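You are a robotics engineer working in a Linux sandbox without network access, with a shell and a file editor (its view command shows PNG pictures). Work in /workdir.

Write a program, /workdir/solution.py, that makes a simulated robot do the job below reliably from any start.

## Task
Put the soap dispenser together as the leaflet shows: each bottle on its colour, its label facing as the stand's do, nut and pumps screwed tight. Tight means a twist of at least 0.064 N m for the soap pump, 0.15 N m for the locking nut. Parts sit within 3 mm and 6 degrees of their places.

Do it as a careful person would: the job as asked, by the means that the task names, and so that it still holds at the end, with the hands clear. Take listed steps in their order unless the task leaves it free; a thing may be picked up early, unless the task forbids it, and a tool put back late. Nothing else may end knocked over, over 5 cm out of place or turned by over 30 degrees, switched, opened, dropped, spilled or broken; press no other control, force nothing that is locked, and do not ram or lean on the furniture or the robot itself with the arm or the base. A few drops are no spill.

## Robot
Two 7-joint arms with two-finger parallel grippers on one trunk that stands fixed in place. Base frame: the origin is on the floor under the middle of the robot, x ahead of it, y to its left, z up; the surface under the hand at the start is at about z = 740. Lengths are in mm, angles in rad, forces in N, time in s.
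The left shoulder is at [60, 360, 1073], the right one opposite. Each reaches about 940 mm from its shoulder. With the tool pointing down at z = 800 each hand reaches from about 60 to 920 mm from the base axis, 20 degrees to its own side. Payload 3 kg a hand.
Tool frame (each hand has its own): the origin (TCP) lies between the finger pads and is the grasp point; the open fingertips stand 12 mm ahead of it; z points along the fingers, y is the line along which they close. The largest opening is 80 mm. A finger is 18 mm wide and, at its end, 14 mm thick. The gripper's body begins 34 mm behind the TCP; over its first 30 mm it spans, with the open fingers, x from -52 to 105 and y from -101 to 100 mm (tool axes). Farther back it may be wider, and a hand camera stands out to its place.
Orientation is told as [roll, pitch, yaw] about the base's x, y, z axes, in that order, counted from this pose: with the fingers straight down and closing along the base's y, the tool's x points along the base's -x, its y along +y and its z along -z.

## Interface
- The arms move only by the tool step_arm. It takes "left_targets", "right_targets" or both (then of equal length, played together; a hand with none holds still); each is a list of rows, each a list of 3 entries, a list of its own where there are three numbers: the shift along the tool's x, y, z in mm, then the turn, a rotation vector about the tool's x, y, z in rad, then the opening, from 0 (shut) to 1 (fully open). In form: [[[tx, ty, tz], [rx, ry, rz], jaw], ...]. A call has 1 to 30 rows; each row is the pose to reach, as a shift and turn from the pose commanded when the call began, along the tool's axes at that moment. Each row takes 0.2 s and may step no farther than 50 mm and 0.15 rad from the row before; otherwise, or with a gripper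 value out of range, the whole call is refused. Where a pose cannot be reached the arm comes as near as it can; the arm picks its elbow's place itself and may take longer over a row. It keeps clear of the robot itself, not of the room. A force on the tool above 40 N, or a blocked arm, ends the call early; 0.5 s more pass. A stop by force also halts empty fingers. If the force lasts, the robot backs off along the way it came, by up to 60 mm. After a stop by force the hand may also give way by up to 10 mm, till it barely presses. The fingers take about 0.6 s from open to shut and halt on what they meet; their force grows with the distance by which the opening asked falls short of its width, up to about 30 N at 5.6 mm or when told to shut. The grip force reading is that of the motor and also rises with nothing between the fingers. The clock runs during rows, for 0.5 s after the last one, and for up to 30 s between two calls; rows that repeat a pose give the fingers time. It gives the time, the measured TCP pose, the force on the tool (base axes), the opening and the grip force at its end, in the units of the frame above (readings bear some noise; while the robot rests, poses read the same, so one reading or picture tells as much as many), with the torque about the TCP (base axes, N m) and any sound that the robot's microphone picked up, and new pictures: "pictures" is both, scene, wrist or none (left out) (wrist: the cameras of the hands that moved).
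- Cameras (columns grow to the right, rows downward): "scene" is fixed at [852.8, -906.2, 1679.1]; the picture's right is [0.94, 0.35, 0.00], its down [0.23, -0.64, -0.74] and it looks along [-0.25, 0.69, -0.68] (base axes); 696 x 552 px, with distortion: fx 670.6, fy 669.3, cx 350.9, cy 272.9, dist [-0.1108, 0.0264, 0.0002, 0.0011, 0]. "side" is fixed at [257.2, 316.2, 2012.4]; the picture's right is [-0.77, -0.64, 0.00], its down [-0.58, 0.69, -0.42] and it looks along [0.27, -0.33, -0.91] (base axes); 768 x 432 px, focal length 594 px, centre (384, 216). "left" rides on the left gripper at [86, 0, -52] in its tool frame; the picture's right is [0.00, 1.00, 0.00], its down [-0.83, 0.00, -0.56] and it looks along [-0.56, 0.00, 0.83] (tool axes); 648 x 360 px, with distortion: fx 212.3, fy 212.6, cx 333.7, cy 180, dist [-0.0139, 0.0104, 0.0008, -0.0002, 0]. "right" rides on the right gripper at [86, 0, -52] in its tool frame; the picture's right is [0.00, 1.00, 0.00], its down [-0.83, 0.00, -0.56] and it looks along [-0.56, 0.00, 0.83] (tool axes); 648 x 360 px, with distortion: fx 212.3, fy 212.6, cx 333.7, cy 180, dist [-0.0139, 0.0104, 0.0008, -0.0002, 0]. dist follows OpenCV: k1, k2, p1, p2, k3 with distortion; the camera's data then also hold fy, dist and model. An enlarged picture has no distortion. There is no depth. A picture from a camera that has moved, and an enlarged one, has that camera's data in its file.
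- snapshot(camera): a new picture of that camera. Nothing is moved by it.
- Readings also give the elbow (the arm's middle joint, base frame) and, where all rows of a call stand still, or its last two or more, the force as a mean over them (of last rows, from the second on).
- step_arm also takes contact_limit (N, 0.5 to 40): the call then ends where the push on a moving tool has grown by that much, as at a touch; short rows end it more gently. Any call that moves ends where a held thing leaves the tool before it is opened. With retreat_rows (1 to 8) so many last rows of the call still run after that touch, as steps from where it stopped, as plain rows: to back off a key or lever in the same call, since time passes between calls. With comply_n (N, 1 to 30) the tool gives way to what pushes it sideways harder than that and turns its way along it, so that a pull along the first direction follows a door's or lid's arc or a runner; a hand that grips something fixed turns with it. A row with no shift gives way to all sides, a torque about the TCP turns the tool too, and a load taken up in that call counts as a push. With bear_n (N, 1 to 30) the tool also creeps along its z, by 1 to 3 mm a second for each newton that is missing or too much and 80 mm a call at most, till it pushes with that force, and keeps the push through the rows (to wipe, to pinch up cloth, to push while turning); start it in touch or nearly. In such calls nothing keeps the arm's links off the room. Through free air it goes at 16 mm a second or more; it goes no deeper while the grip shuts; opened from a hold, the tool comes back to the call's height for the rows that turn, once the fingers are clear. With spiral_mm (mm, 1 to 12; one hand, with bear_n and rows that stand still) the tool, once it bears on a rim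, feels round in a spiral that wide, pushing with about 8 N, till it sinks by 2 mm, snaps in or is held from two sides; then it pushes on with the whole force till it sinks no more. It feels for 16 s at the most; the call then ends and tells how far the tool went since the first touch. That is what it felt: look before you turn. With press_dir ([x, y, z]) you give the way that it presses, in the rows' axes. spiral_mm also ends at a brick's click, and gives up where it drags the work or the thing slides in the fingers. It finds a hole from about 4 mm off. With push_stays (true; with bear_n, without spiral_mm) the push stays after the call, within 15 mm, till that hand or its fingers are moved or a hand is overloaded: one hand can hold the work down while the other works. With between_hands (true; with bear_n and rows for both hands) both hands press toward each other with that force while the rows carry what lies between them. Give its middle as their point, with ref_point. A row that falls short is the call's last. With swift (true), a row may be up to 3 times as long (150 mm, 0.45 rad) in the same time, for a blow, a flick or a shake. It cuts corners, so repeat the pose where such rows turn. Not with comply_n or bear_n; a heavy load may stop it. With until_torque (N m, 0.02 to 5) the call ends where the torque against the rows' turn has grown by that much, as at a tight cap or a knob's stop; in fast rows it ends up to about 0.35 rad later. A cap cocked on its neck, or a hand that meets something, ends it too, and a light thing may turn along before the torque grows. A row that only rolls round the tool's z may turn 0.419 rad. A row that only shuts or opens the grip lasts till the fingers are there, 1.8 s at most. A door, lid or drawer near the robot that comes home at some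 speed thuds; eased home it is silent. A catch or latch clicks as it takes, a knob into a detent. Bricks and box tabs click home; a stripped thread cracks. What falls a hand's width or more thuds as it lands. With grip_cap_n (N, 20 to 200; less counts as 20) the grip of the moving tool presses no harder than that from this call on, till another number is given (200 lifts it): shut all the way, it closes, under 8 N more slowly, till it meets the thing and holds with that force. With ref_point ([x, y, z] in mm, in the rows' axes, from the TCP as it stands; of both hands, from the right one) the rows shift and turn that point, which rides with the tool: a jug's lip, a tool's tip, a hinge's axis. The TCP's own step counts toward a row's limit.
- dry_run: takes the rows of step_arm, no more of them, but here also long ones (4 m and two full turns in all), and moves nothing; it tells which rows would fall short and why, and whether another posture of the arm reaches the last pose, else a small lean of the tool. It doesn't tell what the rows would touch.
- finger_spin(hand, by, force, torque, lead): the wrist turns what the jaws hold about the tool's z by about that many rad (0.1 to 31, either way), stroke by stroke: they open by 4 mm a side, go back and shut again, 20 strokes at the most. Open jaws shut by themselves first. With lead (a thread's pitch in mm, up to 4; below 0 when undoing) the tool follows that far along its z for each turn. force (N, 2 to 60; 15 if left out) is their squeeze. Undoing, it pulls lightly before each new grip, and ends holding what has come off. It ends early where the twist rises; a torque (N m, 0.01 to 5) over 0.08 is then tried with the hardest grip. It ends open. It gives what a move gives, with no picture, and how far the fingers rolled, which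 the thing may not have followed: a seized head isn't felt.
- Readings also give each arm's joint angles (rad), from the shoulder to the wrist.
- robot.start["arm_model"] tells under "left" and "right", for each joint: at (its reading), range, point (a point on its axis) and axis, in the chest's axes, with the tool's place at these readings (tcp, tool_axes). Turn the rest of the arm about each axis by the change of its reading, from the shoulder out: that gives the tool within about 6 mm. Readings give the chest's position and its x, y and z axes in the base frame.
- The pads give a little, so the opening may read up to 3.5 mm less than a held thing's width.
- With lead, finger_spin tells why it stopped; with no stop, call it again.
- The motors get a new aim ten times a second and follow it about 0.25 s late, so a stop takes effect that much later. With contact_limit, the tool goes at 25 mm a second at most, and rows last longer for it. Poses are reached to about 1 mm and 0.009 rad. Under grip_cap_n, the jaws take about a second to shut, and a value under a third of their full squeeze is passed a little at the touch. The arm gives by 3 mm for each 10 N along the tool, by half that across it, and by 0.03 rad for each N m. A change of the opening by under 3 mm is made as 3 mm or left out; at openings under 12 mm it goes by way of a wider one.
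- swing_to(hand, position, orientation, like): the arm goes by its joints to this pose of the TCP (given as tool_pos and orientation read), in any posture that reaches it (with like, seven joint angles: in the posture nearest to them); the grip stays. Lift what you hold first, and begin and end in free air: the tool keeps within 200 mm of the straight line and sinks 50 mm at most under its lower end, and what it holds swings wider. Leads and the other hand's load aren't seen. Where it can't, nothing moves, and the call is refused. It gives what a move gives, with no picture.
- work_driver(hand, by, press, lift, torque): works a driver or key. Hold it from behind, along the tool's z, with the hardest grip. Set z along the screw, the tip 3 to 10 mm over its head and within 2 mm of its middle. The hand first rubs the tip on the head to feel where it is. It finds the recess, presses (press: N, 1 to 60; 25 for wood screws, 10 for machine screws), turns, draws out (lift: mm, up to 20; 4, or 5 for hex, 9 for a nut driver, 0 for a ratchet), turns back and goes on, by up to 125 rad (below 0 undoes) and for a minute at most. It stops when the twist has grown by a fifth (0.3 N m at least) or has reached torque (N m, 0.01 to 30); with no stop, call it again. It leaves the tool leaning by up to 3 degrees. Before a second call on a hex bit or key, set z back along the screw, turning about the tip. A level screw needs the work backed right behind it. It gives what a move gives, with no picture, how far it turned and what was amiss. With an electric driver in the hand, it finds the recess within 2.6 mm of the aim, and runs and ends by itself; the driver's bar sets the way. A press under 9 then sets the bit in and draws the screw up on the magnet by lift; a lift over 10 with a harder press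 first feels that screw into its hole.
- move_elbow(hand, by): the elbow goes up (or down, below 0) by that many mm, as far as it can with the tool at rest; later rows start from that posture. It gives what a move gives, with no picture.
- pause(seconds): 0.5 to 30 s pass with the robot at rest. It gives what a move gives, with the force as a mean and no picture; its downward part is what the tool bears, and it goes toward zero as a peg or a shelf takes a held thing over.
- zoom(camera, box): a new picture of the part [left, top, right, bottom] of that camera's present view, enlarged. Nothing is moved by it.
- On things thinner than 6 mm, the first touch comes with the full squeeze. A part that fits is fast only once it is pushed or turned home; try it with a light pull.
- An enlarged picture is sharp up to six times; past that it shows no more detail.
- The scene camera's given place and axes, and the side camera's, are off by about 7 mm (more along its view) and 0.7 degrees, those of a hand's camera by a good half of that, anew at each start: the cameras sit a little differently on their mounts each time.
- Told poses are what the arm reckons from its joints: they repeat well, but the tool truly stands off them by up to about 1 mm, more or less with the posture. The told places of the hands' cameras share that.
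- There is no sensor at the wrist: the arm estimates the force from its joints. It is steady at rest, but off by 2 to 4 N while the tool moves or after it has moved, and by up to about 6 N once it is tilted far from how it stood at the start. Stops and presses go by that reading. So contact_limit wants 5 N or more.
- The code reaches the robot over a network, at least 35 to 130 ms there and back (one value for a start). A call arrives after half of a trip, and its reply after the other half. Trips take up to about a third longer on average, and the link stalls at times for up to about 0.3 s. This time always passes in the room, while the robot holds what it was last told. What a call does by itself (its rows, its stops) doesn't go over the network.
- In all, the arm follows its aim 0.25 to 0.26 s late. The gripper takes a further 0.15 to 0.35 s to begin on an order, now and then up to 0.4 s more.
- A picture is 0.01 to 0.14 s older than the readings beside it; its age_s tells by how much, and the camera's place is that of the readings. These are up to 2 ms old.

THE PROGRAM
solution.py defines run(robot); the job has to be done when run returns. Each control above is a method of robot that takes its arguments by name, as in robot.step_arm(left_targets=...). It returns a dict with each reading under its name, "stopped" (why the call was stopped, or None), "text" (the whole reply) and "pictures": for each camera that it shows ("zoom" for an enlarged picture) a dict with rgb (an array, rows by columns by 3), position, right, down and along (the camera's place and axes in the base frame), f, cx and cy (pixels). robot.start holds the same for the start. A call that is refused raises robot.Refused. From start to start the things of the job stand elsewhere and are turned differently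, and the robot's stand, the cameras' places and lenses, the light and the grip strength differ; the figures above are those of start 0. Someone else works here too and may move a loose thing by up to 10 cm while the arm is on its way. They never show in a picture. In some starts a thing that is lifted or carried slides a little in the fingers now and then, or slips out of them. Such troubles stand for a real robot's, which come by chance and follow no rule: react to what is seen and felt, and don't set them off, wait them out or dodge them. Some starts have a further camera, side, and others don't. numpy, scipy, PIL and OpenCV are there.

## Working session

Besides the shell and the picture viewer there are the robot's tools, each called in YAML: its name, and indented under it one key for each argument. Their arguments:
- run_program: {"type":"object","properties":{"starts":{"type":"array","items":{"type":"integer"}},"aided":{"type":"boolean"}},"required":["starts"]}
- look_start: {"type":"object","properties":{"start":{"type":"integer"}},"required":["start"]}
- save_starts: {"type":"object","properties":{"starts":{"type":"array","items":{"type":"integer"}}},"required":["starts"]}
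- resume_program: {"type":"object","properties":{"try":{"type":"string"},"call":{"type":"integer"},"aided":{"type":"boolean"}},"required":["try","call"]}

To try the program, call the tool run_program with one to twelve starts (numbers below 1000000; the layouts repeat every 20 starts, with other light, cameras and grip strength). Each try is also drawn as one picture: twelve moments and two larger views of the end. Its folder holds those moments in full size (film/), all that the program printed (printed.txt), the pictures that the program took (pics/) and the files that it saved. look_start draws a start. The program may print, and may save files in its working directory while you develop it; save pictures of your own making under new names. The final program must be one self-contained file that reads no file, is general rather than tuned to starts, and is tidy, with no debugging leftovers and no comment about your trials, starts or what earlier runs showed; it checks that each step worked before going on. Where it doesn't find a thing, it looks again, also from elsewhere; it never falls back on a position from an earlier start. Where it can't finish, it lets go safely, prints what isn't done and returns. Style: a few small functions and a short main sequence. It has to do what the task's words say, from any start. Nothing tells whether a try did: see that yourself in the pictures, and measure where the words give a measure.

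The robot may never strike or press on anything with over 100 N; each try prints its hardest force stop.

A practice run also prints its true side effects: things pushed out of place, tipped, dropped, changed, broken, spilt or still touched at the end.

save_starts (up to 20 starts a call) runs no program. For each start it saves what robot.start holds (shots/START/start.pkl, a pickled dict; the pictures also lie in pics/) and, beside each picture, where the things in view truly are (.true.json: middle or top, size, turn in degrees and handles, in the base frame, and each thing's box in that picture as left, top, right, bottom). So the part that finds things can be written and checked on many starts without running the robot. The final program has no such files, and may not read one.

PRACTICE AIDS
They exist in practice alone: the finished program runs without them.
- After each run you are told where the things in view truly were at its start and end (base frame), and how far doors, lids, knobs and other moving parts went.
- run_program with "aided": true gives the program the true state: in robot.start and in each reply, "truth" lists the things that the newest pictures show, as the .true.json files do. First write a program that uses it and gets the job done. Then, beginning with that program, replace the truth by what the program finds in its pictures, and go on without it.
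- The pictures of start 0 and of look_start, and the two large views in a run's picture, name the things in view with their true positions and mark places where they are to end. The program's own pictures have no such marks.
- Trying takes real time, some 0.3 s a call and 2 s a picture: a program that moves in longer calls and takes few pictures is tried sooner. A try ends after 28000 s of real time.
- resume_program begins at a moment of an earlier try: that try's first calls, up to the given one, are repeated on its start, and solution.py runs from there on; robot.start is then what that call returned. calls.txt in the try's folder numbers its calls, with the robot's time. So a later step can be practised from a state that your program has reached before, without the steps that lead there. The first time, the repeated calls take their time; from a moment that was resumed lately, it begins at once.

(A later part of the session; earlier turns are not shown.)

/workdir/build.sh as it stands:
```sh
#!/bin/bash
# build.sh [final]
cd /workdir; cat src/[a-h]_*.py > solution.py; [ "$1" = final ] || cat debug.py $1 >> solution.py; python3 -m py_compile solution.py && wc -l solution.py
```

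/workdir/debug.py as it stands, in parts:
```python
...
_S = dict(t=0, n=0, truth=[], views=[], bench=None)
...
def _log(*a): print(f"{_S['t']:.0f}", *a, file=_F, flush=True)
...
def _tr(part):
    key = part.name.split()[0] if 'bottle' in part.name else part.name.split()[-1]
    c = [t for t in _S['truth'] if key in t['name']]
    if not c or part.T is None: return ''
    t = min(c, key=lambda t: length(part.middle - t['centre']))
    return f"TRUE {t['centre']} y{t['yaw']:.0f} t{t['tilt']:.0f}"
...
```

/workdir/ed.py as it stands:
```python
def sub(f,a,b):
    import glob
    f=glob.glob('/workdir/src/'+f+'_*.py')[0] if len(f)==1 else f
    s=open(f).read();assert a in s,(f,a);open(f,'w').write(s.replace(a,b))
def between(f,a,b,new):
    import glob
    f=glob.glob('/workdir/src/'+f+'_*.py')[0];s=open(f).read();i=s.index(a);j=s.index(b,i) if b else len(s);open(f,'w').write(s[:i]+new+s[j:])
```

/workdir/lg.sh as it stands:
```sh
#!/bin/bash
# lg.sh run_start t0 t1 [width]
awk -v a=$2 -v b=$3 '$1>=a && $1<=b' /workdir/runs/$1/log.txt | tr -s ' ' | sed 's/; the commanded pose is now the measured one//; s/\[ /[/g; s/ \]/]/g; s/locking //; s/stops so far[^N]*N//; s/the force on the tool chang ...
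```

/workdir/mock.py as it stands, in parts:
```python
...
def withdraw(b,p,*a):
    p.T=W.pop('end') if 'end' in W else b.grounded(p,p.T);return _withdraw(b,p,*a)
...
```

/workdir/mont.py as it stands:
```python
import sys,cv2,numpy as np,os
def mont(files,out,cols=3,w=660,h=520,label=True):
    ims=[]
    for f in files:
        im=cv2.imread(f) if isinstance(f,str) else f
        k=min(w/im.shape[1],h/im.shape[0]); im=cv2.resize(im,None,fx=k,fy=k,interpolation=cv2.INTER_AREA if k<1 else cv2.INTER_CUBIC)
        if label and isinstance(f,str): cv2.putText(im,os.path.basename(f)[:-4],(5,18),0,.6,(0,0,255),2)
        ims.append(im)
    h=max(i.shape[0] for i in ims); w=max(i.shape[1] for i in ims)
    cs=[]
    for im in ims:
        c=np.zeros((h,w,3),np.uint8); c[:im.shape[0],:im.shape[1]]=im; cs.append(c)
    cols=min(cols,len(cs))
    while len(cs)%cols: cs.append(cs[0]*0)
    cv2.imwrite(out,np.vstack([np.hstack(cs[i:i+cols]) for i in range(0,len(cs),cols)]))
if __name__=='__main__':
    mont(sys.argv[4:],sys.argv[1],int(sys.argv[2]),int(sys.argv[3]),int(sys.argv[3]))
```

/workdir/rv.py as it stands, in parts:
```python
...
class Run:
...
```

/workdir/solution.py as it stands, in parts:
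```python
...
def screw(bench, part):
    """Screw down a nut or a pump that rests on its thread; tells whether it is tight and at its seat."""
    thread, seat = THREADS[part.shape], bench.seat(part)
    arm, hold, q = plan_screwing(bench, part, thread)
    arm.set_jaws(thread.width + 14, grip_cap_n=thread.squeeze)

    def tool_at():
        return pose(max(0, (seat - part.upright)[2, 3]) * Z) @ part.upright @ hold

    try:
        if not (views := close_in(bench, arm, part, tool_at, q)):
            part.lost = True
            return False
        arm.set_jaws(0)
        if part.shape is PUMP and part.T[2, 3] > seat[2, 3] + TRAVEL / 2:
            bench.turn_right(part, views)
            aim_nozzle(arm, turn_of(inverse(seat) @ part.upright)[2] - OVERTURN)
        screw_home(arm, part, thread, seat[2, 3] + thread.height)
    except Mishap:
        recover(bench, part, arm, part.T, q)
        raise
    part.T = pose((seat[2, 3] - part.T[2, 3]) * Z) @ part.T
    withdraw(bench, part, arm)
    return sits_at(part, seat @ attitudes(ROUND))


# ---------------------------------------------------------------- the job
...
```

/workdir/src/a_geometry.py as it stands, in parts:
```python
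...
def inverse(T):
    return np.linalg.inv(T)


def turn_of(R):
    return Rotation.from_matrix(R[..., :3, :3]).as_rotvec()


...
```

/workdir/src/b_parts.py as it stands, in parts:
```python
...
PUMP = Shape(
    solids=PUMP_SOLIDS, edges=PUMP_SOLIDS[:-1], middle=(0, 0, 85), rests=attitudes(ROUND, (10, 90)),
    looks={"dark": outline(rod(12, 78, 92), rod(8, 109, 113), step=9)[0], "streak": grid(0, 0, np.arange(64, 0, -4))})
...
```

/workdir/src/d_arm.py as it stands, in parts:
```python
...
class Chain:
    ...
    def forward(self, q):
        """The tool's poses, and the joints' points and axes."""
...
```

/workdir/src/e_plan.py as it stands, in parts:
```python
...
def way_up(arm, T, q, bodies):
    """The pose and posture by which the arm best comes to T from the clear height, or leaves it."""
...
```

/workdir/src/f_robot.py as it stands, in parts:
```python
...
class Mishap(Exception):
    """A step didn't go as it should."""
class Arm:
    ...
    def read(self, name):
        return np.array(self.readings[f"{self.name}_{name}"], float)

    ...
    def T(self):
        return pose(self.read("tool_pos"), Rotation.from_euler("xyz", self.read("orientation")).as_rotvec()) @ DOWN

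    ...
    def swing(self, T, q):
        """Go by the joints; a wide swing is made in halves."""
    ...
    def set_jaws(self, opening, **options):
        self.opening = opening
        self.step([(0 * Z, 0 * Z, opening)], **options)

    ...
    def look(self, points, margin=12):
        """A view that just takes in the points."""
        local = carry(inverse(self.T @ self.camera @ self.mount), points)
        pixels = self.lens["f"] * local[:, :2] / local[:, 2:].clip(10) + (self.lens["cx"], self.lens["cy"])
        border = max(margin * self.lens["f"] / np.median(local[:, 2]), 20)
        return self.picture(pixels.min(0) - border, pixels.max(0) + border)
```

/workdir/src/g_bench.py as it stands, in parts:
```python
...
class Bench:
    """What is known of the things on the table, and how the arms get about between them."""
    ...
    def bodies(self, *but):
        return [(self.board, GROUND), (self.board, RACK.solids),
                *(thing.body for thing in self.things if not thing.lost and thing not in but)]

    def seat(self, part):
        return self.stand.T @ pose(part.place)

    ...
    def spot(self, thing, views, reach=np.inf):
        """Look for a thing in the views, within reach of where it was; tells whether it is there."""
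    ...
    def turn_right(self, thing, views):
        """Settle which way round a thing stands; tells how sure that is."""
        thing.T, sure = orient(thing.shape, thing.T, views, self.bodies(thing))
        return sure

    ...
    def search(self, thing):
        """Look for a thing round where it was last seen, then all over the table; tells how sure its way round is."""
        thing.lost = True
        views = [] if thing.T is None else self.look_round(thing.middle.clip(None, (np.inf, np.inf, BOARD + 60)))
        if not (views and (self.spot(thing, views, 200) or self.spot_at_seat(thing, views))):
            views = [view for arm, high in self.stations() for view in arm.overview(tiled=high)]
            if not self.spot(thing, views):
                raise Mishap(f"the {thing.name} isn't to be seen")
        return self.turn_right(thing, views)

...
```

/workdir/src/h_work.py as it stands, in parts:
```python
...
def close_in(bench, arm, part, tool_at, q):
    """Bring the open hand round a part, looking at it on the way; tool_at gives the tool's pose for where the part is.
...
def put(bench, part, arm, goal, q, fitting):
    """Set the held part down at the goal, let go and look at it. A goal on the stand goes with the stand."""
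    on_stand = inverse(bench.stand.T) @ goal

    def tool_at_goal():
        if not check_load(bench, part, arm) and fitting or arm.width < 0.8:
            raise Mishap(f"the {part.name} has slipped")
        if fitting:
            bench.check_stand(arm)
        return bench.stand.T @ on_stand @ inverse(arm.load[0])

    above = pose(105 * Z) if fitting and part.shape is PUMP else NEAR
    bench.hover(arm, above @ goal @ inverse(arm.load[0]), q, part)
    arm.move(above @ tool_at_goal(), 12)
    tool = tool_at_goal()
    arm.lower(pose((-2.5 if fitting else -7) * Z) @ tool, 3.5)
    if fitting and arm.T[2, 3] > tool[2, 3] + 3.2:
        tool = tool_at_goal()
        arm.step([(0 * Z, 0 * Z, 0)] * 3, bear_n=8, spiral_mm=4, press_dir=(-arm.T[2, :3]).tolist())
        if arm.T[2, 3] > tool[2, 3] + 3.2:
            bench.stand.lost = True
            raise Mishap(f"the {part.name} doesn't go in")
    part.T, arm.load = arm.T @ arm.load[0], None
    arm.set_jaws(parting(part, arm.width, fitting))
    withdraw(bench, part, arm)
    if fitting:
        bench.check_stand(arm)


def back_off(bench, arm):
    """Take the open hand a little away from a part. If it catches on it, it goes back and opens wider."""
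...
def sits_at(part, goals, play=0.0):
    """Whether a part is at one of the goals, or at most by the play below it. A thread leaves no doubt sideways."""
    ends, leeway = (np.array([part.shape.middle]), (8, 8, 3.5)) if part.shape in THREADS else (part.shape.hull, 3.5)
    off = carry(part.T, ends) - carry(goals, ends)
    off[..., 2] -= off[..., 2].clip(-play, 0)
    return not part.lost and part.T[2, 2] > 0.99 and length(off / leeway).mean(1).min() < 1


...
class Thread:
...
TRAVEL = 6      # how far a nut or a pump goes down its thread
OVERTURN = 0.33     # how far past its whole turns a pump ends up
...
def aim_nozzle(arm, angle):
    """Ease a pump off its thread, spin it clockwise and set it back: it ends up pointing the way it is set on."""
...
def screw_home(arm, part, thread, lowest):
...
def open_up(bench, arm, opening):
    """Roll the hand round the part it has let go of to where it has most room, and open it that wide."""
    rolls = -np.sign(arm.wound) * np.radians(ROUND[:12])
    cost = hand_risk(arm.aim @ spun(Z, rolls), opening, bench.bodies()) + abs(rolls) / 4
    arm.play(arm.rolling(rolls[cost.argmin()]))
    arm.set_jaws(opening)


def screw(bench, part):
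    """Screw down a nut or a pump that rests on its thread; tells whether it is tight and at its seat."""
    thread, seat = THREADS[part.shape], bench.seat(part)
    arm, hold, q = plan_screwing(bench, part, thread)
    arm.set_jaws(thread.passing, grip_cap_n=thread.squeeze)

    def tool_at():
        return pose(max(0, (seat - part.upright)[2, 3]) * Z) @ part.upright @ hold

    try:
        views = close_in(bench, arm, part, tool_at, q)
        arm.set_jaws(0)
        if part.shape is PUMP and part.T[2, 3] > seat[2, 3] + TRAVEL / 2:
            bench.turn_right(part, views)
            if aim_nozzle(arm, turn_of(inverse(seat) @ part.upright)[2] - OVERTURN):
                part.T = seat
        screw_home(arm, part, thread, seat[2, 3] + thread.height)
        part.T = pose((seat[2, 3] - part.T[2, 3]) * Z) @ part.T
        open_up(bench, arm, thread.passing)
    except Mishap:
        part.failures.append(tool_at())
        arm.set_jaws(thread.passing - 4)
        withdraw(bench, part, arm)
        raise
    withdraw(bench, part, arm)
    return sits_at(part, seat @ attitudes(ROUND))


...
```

```bash
cd /workdir && python3 - <<'E'
from ed import *
between('h','''    try:
        views = close_in(bench, arm, part, tool_at, q)''','''    withdraw(bench, part, arm)
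    return sits_at(part, seat''','''    try:
        if not (views := close_in(bench, arm, part, tool_at, q)):
            raise Mishap(f"there is no room for the hand at the {part.name}")
        arm.set_jaws(0)
        if part.shape is PUMP and part.T[2, 3] > seat[2, 3] + TRAVEL / 2:
            bench.turn_right(part, views)
            aim_nozzle(arm, turn_of(inverse(seat) @ part.upright)[2] - OVERTURN)
        screw_home(arm, part, thread, seat[2, 3] + thread.height)
        part.T = seat
        open_up(bench, arm, thread.passing)
    except Mishap:
        part.failures.append(tool_at())
        arm.set_jaws(thread.passing - 4)
        back_off(bench, arm)
        raise
''')
sub('g','''            if not self.spot(thing, views):
                raise''','''            if not self.spot(thing, views):
                self.stand.lost = True
                raise''')
E
grep -n "def search" -A16 src/g_bench.py; grep -n "def spot_at_seat" -A8 src/g_bench.py; python3 mock.py 0 2 5 7 9 11 2>&1 | cut -c1-250
```

```text
190:    def search(self, thing):
191-        """Look for a thing round where it was last seen, then all over the table; tells how sure its way round is."""
192-        thing.lost = True
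193-        views = [] if thing.T is None else self.look_round(thing.middle.clip(None, (np.inf, np.inf, BOARD + 60)))
194-        if not (views and (self.spot(thing, views, 200) or self.spot_at_seat(thing, views))):
195-            views = [view for arm, high in self.stations() for view in arm.overview(tiled=high)]
196-            if not self.spot(thing, views):
197-                self.stand.lost = True
198-                raise Mishap(f"the {thing.name} isn't to be seen")
199-        return self.turn_right(thing, views)
200-
201-    def find_lost(self):
202-        for thing in self.things:
203-            if thing.lost:
204-                self.search(thing)
205-
206-    def refit(self, part, views):
157:    def spot_at_seat(self, thing, views):
158-        """Tells whether a thing is at its seat, where others hide much of it."""
159-        if thing.place:
160-            T, share = fit(thing.shape, self.seat(thing) @ pose(3 * Z), views, self.bodies(thing))
161-            if share > thing.shape.crisp + 0.1:
162-                thing.T, thing.lost = T, False
163-        return not thing.lost
164-
165-    def grounded(self, thing, T):
0 ye:l42/0 bl:l42/35 bl:l42/0 gr:l42/0 ba:r52/0 nu:r24/3| pu:r30/0| pu:r41/30 pu:r30/45| pu:r41/30 pu:r30/45|  sim651 pics109 cpu11
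2 nu:l24/20 pu:r45/1 ye:l42/0 bl:l42/25 bl:l42/0 gr:l42/0 ba:l52/0 nu:r24/0| pu:l30/45| pu:r13/0 pu:r30/45| pu:r30/45|  sim755 pics115 cpu12
5 ye:l42/26 bl:l42/0 gr:l42/0 ba:l52/0 nu:l24/0| pu:l30/15 pu:l30/45| pu:r41/0 pu:r30/45| pu:r41/30 pu:r30/35|  sim665 pics109 cpu10
7 ye:l42/0 bl:l42/0 gr:l42/0 ba:l52/0 nu:l24/5| pu:l30/20| pu:l5/3 pu:r30/45| pu:r41/30 pu:r30/45|  sim654 pics103 cpu10
9 pu:l41/16 ye:r42/16 bl:l42/0 gr:l42/0 ba:l52/0 nu:l24/46| pu:l30/35| pu:r30/15| pu:l30/45|  sim637 pics97 cpu9
11 pu:l41/15 pu:r30/10* ye:l42/0 bl:l42/26 bl:l42/0 gr:l42/0 ba:l52/0 nu:r24/20| pu:l30/0 pu:l30/25| pu:r30/45| pu:l30/45|  sim738 pics115 cpu12
```

```bash
cd /workdir && cat > drop.py <<'E'

# ---- dev: let the bar go once, part way along its carry
_hover = Bench.hover
def hover(s, arm, T, q, *but):
    if but and but[0] is s.bar and arm.load and s.loose[0] is s.bar and not _S.get('dropped'):
        _S['dropped'] = True
        f = (0.35, 0.5, 0.65, 0.8, 0.9, 1.0)[int(abs(s.arms[0].lens['f']) * 1000) % 6]
        T2, q2 = way_up(arm, T, q, s.bodies(*but))
        qm = arm.joints + f * (q2 - arm.joints)
        arm.swing(arm.chain.forward(qm[None])[0][0], qm)
        arm.set_jaws(58); arm.set_jaws(0); arm.look(s.stand.hull, 150)
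        _log('DROP', f, arm.T[:3, 3] - s.stand.T[:3, 3], _tr(s.bar)); print('DROP', f, arm.T[:3, 3] - s.stand.T[:3, 3], _tr(s.bar))
        raise Mishap('the held thing left the tool')
    return _hover(s, arm, T, q, *but)
Bench.hover = hover
_persist = persist
def persist(name, tries, *a): return _persist(name, 5 if 'bar' in name else tries, *a)
E
./build.sh drop.py
```

```text
1651 solution.py
```

run_program:
  starts: [22,31,30,55,33,35,38,24]
  aided: true

```text
start 22: the program ran to its end; ended at 889 s after 600 calls; force stops 0; side effects: none; picture: runs/029_start22/film.png
truly, at the start (base frame, mm): yellow dispenser bottle middle [647.0, 180.0, 811.0], turned 117.0 degrees; blue dispenser bottle middle [776.0, 494.0, 761.0], turned 11.0 degrees; green dispenser bottle middle [837.0, 266.0, 811.0], turned 103.0 degrees; locking bar middle [631.0, -21.0, 758.0], turned -92.0 degrees; soap pump middle [748.0, -182.0, 753.0], turned -1.0 degrees; soap pump middle [750.0, -46.0, 764.0], turned 77.0 degrees; soap pump middle [819.0, -207.0, 753.0], turned -93.0 degrees; locking nut middle [827.0, 103.0, 759.0], turned -127.0 degrees; dispenser work board middle [725.0, 110.0, 784.0], turned -90.0 degrees; dispenser stand middle [755.0, 110.0, 813.0], turned -90.0 degrees
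truly, at the end (base frame, mm): yellow dispenser bottle middle [755.0, 172.0, 821.0], turned -92.0 degrees; blue dispenser bottle middle [755.0, 110.0, 821.0], turned -92.0 degrees; green dispenser bottle middle [755.0, 48.0, 821.0], turned -92.0 degrees; locking bar middle [754.0, 111.0, 857.0], turned -90.0 degrees; soap pump middle [752.0, 48.0, 850.0], turned -91.0 degrees; soap pump middle [752.0, 172.0, 850.0], turned -89.0 degrees; soap pump middle [752.0, 110.0, 850.0], turned -90.0 degrees; locking nut middle [755.0, -8.0, 873.0], turned 138.0 degrees
DROP 0.65 [-49.2 -54.3 200.7] TRUE [697.0, 53.0, 764.0] y-92 t12
The dispenser is assembled.
t 889.4 calls 600 mishaps 2

start 31: the program ran to its end; ended at 455 s after 330 calls; force stops 0; side effects: none; picture: runs/029_start31/film.png
truly, at the start (base frame, mm): yellow dispenser bottle middle [592.0, 375.0, 811.0], turned -6.0 degrees; blue dispenser bottle middle [750.0, 497.0, 761.0], turned 139.0 degrees; green dispenser bottle middle [751.0, 237.0, 811.0], turned -96.0 degrees; locking bar middle [505.0, 136.0, 758.0], turned -113.0 degrees; soap pump middle [484.0, -29.0, 764.0], turned 44.0 degrees; soap pump middle [753.0, 59.0, 764.0], turned 163.0 degrees; soap pump middle [757.0, -80.0, 774.0], turned -4.0 degrees; locking nut middle [665.0, -149.0, 759.0], turned -154.0 degrees; dispenser stand middle [655.0, 110.0, 813.0], turned -90.0 degrees; dispenser work board middle [625.0, 110.0, 784.0], turned -90.0 degrees; soap dispenser leaflet middle [904.0, 45.0, 873.0], turned -90.0 degrees
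truly, at the end (base frame, mm): 
truly, parts that move: iron heat dial turns from 0 (shut) to 270 (open) degrees: 0 at the start, 0 to 0 on the way, 0 at the end
DROP 0.65 [-50.    5.1 204.2] TRUE [575.0, 129.0, 764.0] y-103 t174
Stopped at the locking bar: the locking bar isn't where it was. Not fitted: locking bar, locking nut, pump, pump, pump.
t 455.1 calls 330 mishaps 5

start 30: the program ran to its end; ended at 314 s after 249 calls; force stops 0; side effects: none; picture: runs/029_start30/film.png
truly, at the start (base frame, mm): yellow dispenser bottle middle [506.0, 333.0, 811.0], turned -121.0 degrees; blue dispenser bottle middle [661.0, 337.0, 811.0], turned -161.0 degrees; green dispenser bottle middle [737.0, 321.0, 811.0], turned -154.0 degrees; locking bar middle [513.0, 106.0, 758.0], turned 75.0 degrees; soap pump middle [764.0, -231.0, 756.0], turned 94.0 degrees; soap pump middle [612.0, -215.0, 764.0], turned -110.0 degrees; soap pump middle [695.0, -197.0, 764.0], turned 77.0 degrees; locking nut middle [464.0, -140.0, 754.0], turned 136.0 degrees; dispenser stand middle [655.0, 60.0, 813.0], turned -90.0 degrees; dispenser work board middle [625.0, 60.0, 784.0], turned -90.0 degrees; soap dispenser leaflet middle [895.0, 60.0, 873.0], turned -90.0 degrees
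truly, at the end (base frame, mm): yellow dispenser bottle middle [655.0, 121.0, 821.0], turned -90.0 degrees; blue dispenser bottle middle [654.0, 59.0, 821.0], turned -90.0 degrees; green dispenser bottle middle [655.0, -3.0, 821.0], turned -90.0 degrees; locking bar middle [565.0, 91.0, 758.0], turned 93.0 degrees; soap pump middle [763.0, -231.0, 754.0], turned 108.0 degrees; soap pump middle [612.0, -215.0, 764.0], turned -110.0 degrees; soap pump middle [695.0, -197.0, 764.0], turned 77.0 degrees; locking nut middle [464.0, -139.0, 754.0], turned 136.0 degrees
DROP 0.65 [-46.8  21.3 201.4] TRUE [565.0, 91.0, 758.0] y93 t0
Stopped at the locking bar: the held thing left the tool. Not fitted: locking bar, locking nut, pump, pump, pump.
t 314.1 calls 249 mishaps 2

start 55: the program ran to its end; ended at 395 s after 295 calls; force stops 0; side effects: none; picture: runs/029_start55/film.png
truly, at the start (base frame, mm): yellow dispenser bottle middle [721.0, 252.0, 811.0], turned -37.0 degrees; blue dispenser bottle middle [750.0, 147.0, 811.0], turned -108.0 degrees; green dispenser bottle middle [658.0, 387.0, 761.0], turned 82.0 degrees; locking bar middle [550.0, 31.0, 758.0], turned 101.0 degrees; soap pump middle [664.0, -332.0, 753.0], turned 76.0 degrees; soap pump middle [782.0, -273.0, 754.0], turned -17.0 degrees; soap pump middle [585.0, -258.0, 764.0], turned 86.0 degrees; locking nut middle [462.0, -269.0, 753.0], turned -79.0 degrees; dispenser work board middle [625.0, 10.0, 784.0], turned -90.0 degrees; dispenser stand middle [655.0, 10.0, 813.0], turned -90.0 degrees; soap dispenser leaflet middle [894.0, 87.0, 873.0], turned -88.0 degrees
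truly, at the end (base frame, mm): yellow dispenser bottle middle [654.0, 71.0, 821.0], turned -90.0 degrees; blue dispenser bottle middle [656.0, 11.0, 821.0], turned -90.0 degrees; green dispenser bottle middle [655.0, -51.0, 821.0], turned -90.0 degrees; locking bar middle [579.0, 21.0, 764.0], turned 100.0 degrees; soap pump middle [664.0, -332.0, 753.0], turned 76.0 degrees; soap pump middle [782.0, -273.0, 754.0], turned -17.0 degrees; soap pump middle [585.0, -258.0, 764.0], turned 86.0 degrees; locking nut middle [462.0, -268.0, 753.0], turned -79.0 degrees
DROP 0.65 [-39.8  88.7 202.5] TRUE [579.0, 21.0, 764.0] y100 t173
Stopped at the locking bar: the held thing left the tool. Not fitted: locking bar, locking nut, pump, pump, pump.
t 394.6 calls 295 mishaps 3

start 33: the program ran to its end; ended at 362 s after 276 calls; force stops 0; side effects: none; picture: runs/029_start33/film.png
truly, at the start (base frame, mm): yellow dispenser bottle middle [555.0, 425.0, 761.0], turned 65.0 degrees; blue dispenser bottle middle [521.0, 274.0, 811.0], turned 163.0 degrees; green dispenser bottle middle [753.0, 300.0, 811.0], turned 16.0 degrees; locking bar middle [535.0, 60.0, 758.0], turned -90.0 degrees; soap pump middle [874.0, -282.0, 753.0], turned -60.0 degrees; soap pump middle [459.0, 56.0, 752.0], turned -168.0 degrees; soap pump middle [515.0, -271.0, 753.0], turned 68.0 degrees; locking nut middle [459.0, -54.0, 748.0], turned -95.0 degrees; dispenser work board middle [625.0, 60.0, 784.0], turned -90.0 degrees; dispenser stand middle [655.0, 60.0, 813.0], turned -90.0 degrees
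truly, at the end (base frame, mm): yellow dispenser bottle middle [654.0, 123.0, 821.0], turned -90.0 degrees; blue dispenser bottle middle [654.0, 61.0, 821.0], turned -91.0 degrees; green dispenser bottle middle [654.0, -2.0, 821.0], turned -91.0 degrees; locking bar middle [583.0, 57.0, 758.0], turned -90.0 degrees; soap pump middle [874.0, -282.0, 753.0], turned -60.0 degrees; soap pump middle [393.0, 153.0, 754.0], turned -175.0 degrees; soap pump middle [515.0, -271.0, 753.0], turned 68.0 degrees; locking nut middle [374.0, -120.0, 748.0], turned -126.0 degrees
DROP 0.65 [-43.4  -3.6 203. ] TRUE [583.0, 57.0, 758.0] y-90 t180
Stopped at the locking bar: the held thing left the tool. Not fitted: locking bar, locking nut, pump, pump, pump.
t 361.7 calls 276 mishaps 2

start 35: the program ran to its end; ended at 416 s after 326 calls; force stops 0; side effects: none; picture: runs/029_start35/film.png
truly, at the start (base frame, mm): yellow dispenser bottle middle [721.0, 252.0, 811.0], turned -37.0 degrees; blue dispenser bottle middle [750.0, 147.0, 811.0], turned -108.0 degrees; green dispenser bottle middle [658.0, 387.0, 761.0], turned 82.0 degrees; locking bar middle [550.0, 31.0, 758.0], turned 101.0 degrees; soap pump middle [664.0, -332.0, 753.0], turned 76.0 degrees; soap pump middle [782.0, -273.0, 754.0], turned -17.0 degrees; soap pump middle [585.0, -258.0, 764.0], turned 86.0 degrees; locking nut middle [462.0, -269.0, 753.0], turned -79.0 degrees; dispenser stand middle [655.0, 10.0, 813.0], turned -90.0 degrees; dispenser work board middle [625.0, 10.0, 784.0], turned -90.0 degrees; soap dispenser leaflet middle [894.0, 87.0, 873.0], turned -88.0 degrees
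truly, at the end (base frame, mm): 
DROP 0.65 [-40.6  88.5 201.7] TRUE [574.0, 14.0, 764.0] y102 t174
Stopped at the locking bar: the locking bar has slipped. Not fitted: locking bar, locking nut, pump, pump, pump.
t 416.4 calls 326 mishaps 5

start 38: the program ran to its end; ended at 363 s after 286 calls; force stops 0; side effects: none; picture: runs/029_start38/film.png
truly, at the start (base frame, mm): yellow dispenser bottle middle [609.0, 262.0, 811.0], turned 70.0 degrees; blue dispenser bottle middle [485.0, 235.0, 811.0], turned -143.0 degrees; green dispenser bottle middle [745.0, 201.0, 811.0], turned -121.0 degrees; locking bar middle [535.0, 60.0, 758.0], turned -90.0 degrees; soap pump middle [714.0, -190.0, 764.0], turned 73.0 degrees; soap pump middle [657.0, -183.0, 811.0], turned 38.0 degrees; soap pump middle [749.0, -140.0, 764.0], turned -137.0 degrees; locking nut middle [456.0, -48.0, 748.0], turned -109.0 degrees; dispenser stand middle [655.0, 60.0, 813.0], turned -90.0 degrees; dispenser work board middle [625.0, 60.0, 784.0], turned -90.0 degrees; soap dispenser leaflet middle [901.0, 74.0, 873.0], turned -90.0 degrees
truly, at the end (base frame, mm): yellow dispenser bottle middle [656.0, 122.0, 821.0], turned -91.0 degrees; blue dispenser bottle middle [655.0, 61.0, 821.0], turned -90.0 degrees; green dispenser bottle middle [655.0, -1.0, 821.0], turned -90.0 degrees; locking bar middle [592.0, 55.0, 764.0], turned -90.0 degrees; soap pump middle [714.0, -191.0, 764.0], turned 74.0 degrees; soap pump middle [599.0, -253.0, 753.0], turned -71.0 degrees; soap pump middle [627.0, -410.0, 753.0], turned -172.0 degrees; locking nut middle [394.0, -160.0, 748.0], turned -108.0 degrees
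DROP 0.65 [-43.5  -3.5 201.9] TRUE [592.0, 55.0, 764.0] y-90 t168
Stopped at the locking bar: the pump isn't where it was. Not fitted: locking bar, locking nut, pump, pump, pump.
t 363.0 calls 286 mishaps 3

start 24: the program ran to its end; ended at 785 s after 547 calls; force stops 0; side effects: none; picture: runs/029_start24/film.png
truly, at the start (base frame, mm): yellow dispenser bottle middle [659.0, 220.0, 811.0], turned 171.0 degrees; blue dispenser bottle middle [657.0, 152.0, 811.0], turned -110.0 degrees; green dispenser bottle middle [748.0, 226.0, 811.0], turned -83.0 degrees; locking bar middle [535.0, -40.0, 758.0], turned -90.0 degrees; soap pump middle [482.0, -263.0, 764.0], turned 99.0 degrees; soap pump middle [696.0, -211.0, 764.0], turned 89.0 degrees; soap pump middle [725.0, -323.0, 754.0], turned 39.0 degrees; locking nut middle [642.0, -323.0, 759.0], turned -112.0 degrees; dispenser work board middle [625.0, -40.0, 784.0], turned -90.0 degrees; dispenser stand middle [655.0, -40.0, 813.0], turned -90.0 degrees
truly, at the end (base frame, mm): yellow dispenser bottle middle [655.0, 22.0, 821.0], turned -92.0 degrees; blue dispenser bottle middle [655.0, -40.0, 821.0], turned -92.0 degrees; green dispenser bottle middle [655.0, -102.0, 821.0], turned -92.0 degrees; locking bar middle [654.0, -39.0, 857.0], turned -90.0 degrees; soap pump middle [652.0, 21.0, 850.0], turned -77.0 degrees; soap pump middle [651.0, -102.0, 850.0], turned -89.0 degrees; soap pump middle [651.0, -41.0, 850.0], turned -84.0 degrees; locking nut middle [654.0, -158.0, 873.0], turned -111.0 degrees
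DROP 0.65 [-197.2 -139.2  203.7] TRUE [454.0, -91.0, 753.0] y-96 t13
The dispenser is assembled.
t 784.6 calls 547 mishaps 2
```

```bash
cd /workdir && cp -r src bak/src_029
cat rv.py; ./lg.sh 029_start31 270 460 170 | grep -v " \. " | head -50
```

```text
"""replay views of a run"""
import os
os.environ['OPENBLAS_NUM_THREADS']='1'
import time,sys,pickle,glob
from mont import mont
for f in sorted(glob.glob('/workdir/src/[a-h]_*.py')): exec(compile(open(f).read(),f,'exec'))
np.set_printoptions(suppress=True,linewidth=200,precision=2)
SH=[LEAFLET,BAR,*BOTTLES.values(),NUT,PUMP,PUMP,PUMP]
class FA:
    def __init__(s,m,d): s.mount,s.d,s.T=m,d,d["tool"]
    def bodies(s): return [(s.d['tool'],HAND+fingers(s.d['width']))]
class Run:
    def __init__(s,n):
        s.D=pickle.load(open(f'runs/{n}/V.pkl','rb'));s.F=sorted(glob.glob(f'runs/{n}/pics/*_zoom.png'),key=lambda f:int(os.path.basename(f).split('_')[0]));s.S=s.D['stand'];s.n=len(s.D['views'])
    def __getitem__(s,i):
        d=s.D['views'][i];v=View(dict(d,rgb=cv2.imread(s.F[i])[:,:,::-1].copy()),FA(s.D['mounts'][d['hand']],d),d['wide']);v.d=d;return v
    def things(s,i): return [t for t,l in s.D['views'][min(i,s.n-1)]['things']]
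    def bodies(s,i,*but): return [(s.S,GROUND),(s.S,RACK.solids)]+[s.D['views'][i].get('stand',(s.S,STAND.solids))[:2]]*('stand' not in but)+[(T,SH[j].solids) for j,(T,l) in enumerate(s.D['views'][i]['things']) if not l and j not in but]
def draw(v,items=(),about=None,half=80,out=300):
    k=out/max(v.rgb.shape);a=cv2.resize(v.rgb[:,:,::-1],None,fx=k,fy=k,interpolation=cv2.INTER_AREA);o=np.zeros(2)+(k-1)/2
    if about is not None:
        l=point(inverse(v.T),about);u=v.project(l)
        k=out/(2*half*v.f/l[2]);o=out/2-k*u
        a=cv2.warpAffine(v.rgb[:,:,::-1],np.array([[k,0,o[0]],[0,k,o[1]]]),(out,out),flags=cv2.INTER_CUBIC)
    eye=v.T[:3,3]
    for sh,T in items:
        P=carry(T,sh.contour(point(inverse(T),eye))[0]);ok=first_hit(eye,P-eye,[(t,s.solids) for s,t in items]+list(v.hand))>1
        for p in v.project(carry(inverse(v.T),P[ok])):
            if v.shows(p): cv2.circle(a,tuple(np.round((p*k+o)*8).astype(int)),5,(0,0,255),-1,cv2.LINE_AA,3)
    return a
279 DROP 0.65 [-50. 5.1 204.2] TRUE [575.0, 129.0, 764.0] y-103 t174
279 MISHAP the held thing left the tool
282 SEARCH bar
298 spot bar True 0.51 [587.5 125.1 764.3] tilt1 yaw-13 cpu 3.0
298 orient [587.5 125.1 764.3] tilt1 yaw-13 sure 1.00
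298 plan bar fit 2 cpu 0.2 None
298 plan bar stage 25 cpu 1.6 left w52 tilt9>0 off[-5. -0.2 -2.3 -0.3 7.8 8.] cost 22.8 to [515.3 509.7 755.1] tilt0 yaw77
308 refit close_in bar v [108] share 0.7 [587.4 125.2 766.5] tilt2 yaw-13 d[-0.1 0.1 2.2] r[0.4 -0.4 -0.1] TRUE [575.0, 129.0, 764.0] y-103 t174
311 refit close_in bar v [108, 109] share 0.65 [587.5 125.2 767.3] tilt5 yaw-13 d[0. 0. 0.8] r[-0.6 -3.4 -0.1] TRUE [575.0, 129.0, 764.0] y-103 t174
323 inhand bar v 110 share 0.22 0.52 [1.9 -0.3 5.2 1.9 -16.3 -0.5] UPDATED [516.9 508.8 919.6] tilt17 yaw78 TRUE [514.0, 496.0, 920.0] y-12 t162
326 inhand bar v 111 share 0.63 0.65 [-0.1 0.2 1.4 0.8 -1.1 0.] UPDATED [515.3 509.7 798.1] tilt0 yaw77 TRUE [512.0, 498.0, 800.0] y-13 t178
336 refit withdraw bar v [112, 113] share 0.74 [515.2 509.9 756.1] tilt0 yaw77 d[-0.4 0.2 7.9] r[0.1 0.4 -0.] 
336 orient [515.2 509.9 756.1] tilt0 yaw77 sure 1.00
336 INSTALL bar False
336 plan bar fit 2 cpu 0.1 left w52 tilt0>0 off[0. 0. 0. 0. 0. 0.] cost 4.6 to [668.4 109.6 864.5] tilt0 yaw-0
339 refit close_in bar v [114] share 0.74 [513.4 509.9 760.2] tilt2 yaw77 d[-1.8 0. 4.2] r[0.8 1.6 -0.2] 
343 MISHAP the bar isn't where it was
343 refit close_in bar v [114, 115] share 0.1 [513.4 509.9 760.2] tilt2 yaw77 d[0. 0. 0.] r[-0. -0. -0.] TRUE [439.0, 520.0, 748.0] y-13 t180
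348 SEARCH bar
367 spot bar True 0.43 [421.6 537.6 755.4] tilt0 yaw77 cpu 2.6
367 orient [421.6 537.6 755.4] tilt0 yaw77 sure 1.00
367 plan bar fit 2 cpu 0.1 left w52 tilt0>0 off[0. 0. 0. 0. 0. 0.] cost 5.9 to [668.4 109.6 864.5] tilt0 yaw-0
375 refit close_in bar v [126] share 0.74 [420. 538.8 759.9] tilt2 yaw77 d[-1.7 1.2 4.5] r[0.7 1.8 -0.1] 
379 refit close_in bar v [126, 127] share 0.73 [420.8 538.7 757.9] tilt1 yaw77 d[0.8 -0.1 -2.] r[0.4 -1.1 0.] 
390 inhand bar v 128 share 0.21 0.3 [0. 0. 2.9 -0.1 -7.2 0.2] kept [668.6 111. 950.8] tilt0 yaw-0 TRUE [656.0, 109.0, 940.0] y-91 t179
390 MISHAP the bar has slipped
396 inhand bar v 129 share 0.26 0.25 [0.3 0.6 0.2 -0.1 -5.5 -0.1] kept [420.9 538.9 952.5] tilt1 yaw77 TRUE [420.0, 526.0, 942.0] y-13 t180
400 inhand bar v 130 share 0.21 0.24 [-0. -0.1 2.6 0. -6.6 0.6] kept [420.7 538.7 803.3] tilt1 yaw77 TRUE [419.0, 526.0, 793.0] y-13 t180
410 refit withdraw bar v [131, 132] share 0.76 [420.6 538.9 758.2] tilt1 yaw77 d[-0.4 -0.2 0.5] r[0.3 0.3 -0.2] 
410 orient [420.6 538.9 758.2] tilt1 yaw77 sure 1.00
410 SEARCH bar
429 spot bar True 0.47 [422.1 538.3 755.] tilt0 yaw77 cpu 2.6
429 orient [422.1 538.3 755.] tilt0 yaw77 sure 1.00
429 plan bar fit 2 cpu 0.2 left w52 tilt0>0 off[0. 0. 0. 0. 0. 0.] cost 6.7 to [642.4 109.7 864.5] tilt0 yaw180
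440 refit close_in bar v [143] share 0.65 [422.8 537. 763.9] tilt5 yaw76 d[0.7 -1.3 8.9] r[3.9 -3.8 -0.8] 
446 MISHAP the bar isn't where it was
446 refit close_in bar v [143, 144] share 0.37 [422.8 537. 763.9] tilt5 yaw76 d[0. 0. 0.] r[0. 0. 0.] 
452 MISHAP at the bar: the locking bar isn't where it was
```

```bash
cd /workdir && python3 - <<'E'
from rv import *
r=Run('029_start31')
ims=[cv2.resize(r[i].rgb[:,:,::-1],None,fx=640/r[i].rgb.shape[1],fy=640/r[i].rgb.shape[1]) for i in (109,110,113,99)]
H=max(i.shape[0] for i in ims);ims=[np.pad(i,((0,H-i.shape[0]),(0,640-i.shape[1]),(0,0))) for i in ims]
cv2.imwrite('m1.png',np.vstack([np.hstack(ims[:2])[:380],np.hstack(ims[2:])]))
E
```

```text
(no output)
```

View /workdir/m1.png

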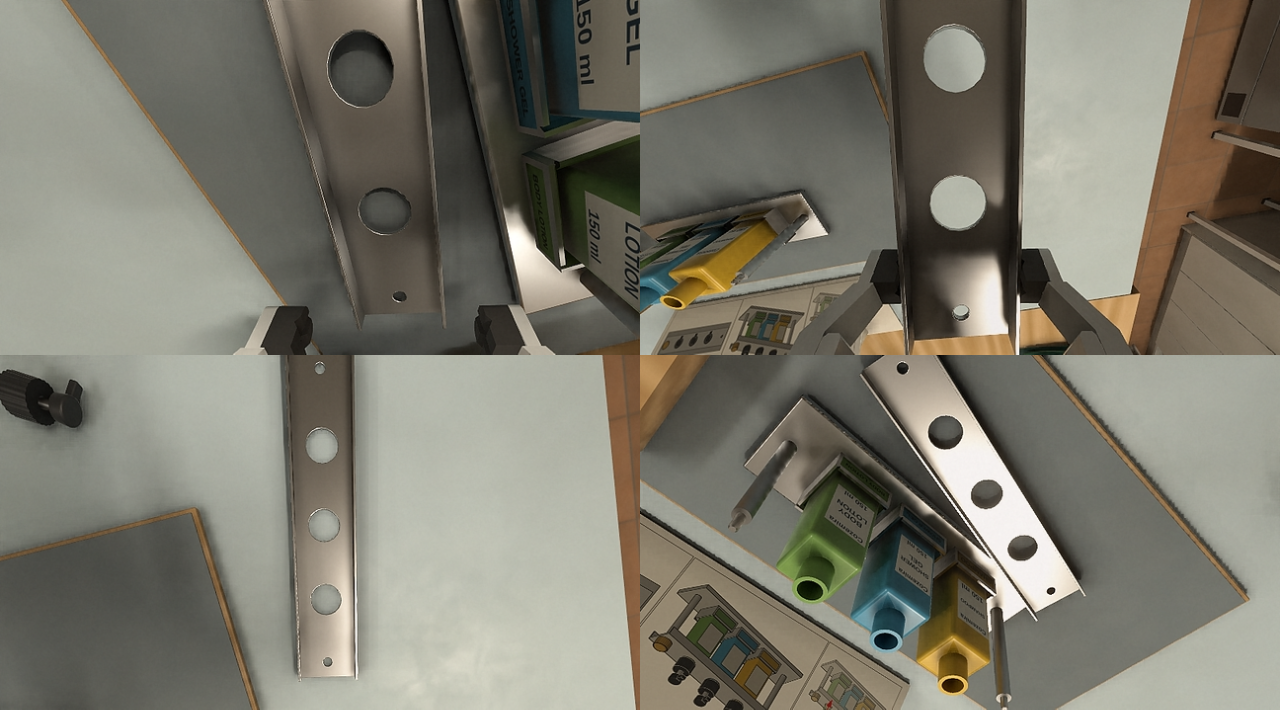

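```bash
cd /workdir && python3 - <<'E'
from ed import *
sub('drop.py',"f = (0.35, 0.5, 0.65, 0.8, 0.9, 1.0)[int(abs(s.arms[0].lens['f']) * 1000) % 6]","f = 0.68 + 0.32 * (int(s.arms[0].lens['rgb'].sum()) % 100) / 100")
s=open('drop.py').read()
open('drop1.py','w').write(s+'''
_search = Bench.search
def search(s, t):
    try: return _search(s, t)
    finally:
        if _S.get('dropped'): raise SystemError
Bench.search = search
''')
E
./build.sh drop1.py
```

```text
1658 solution.py
```

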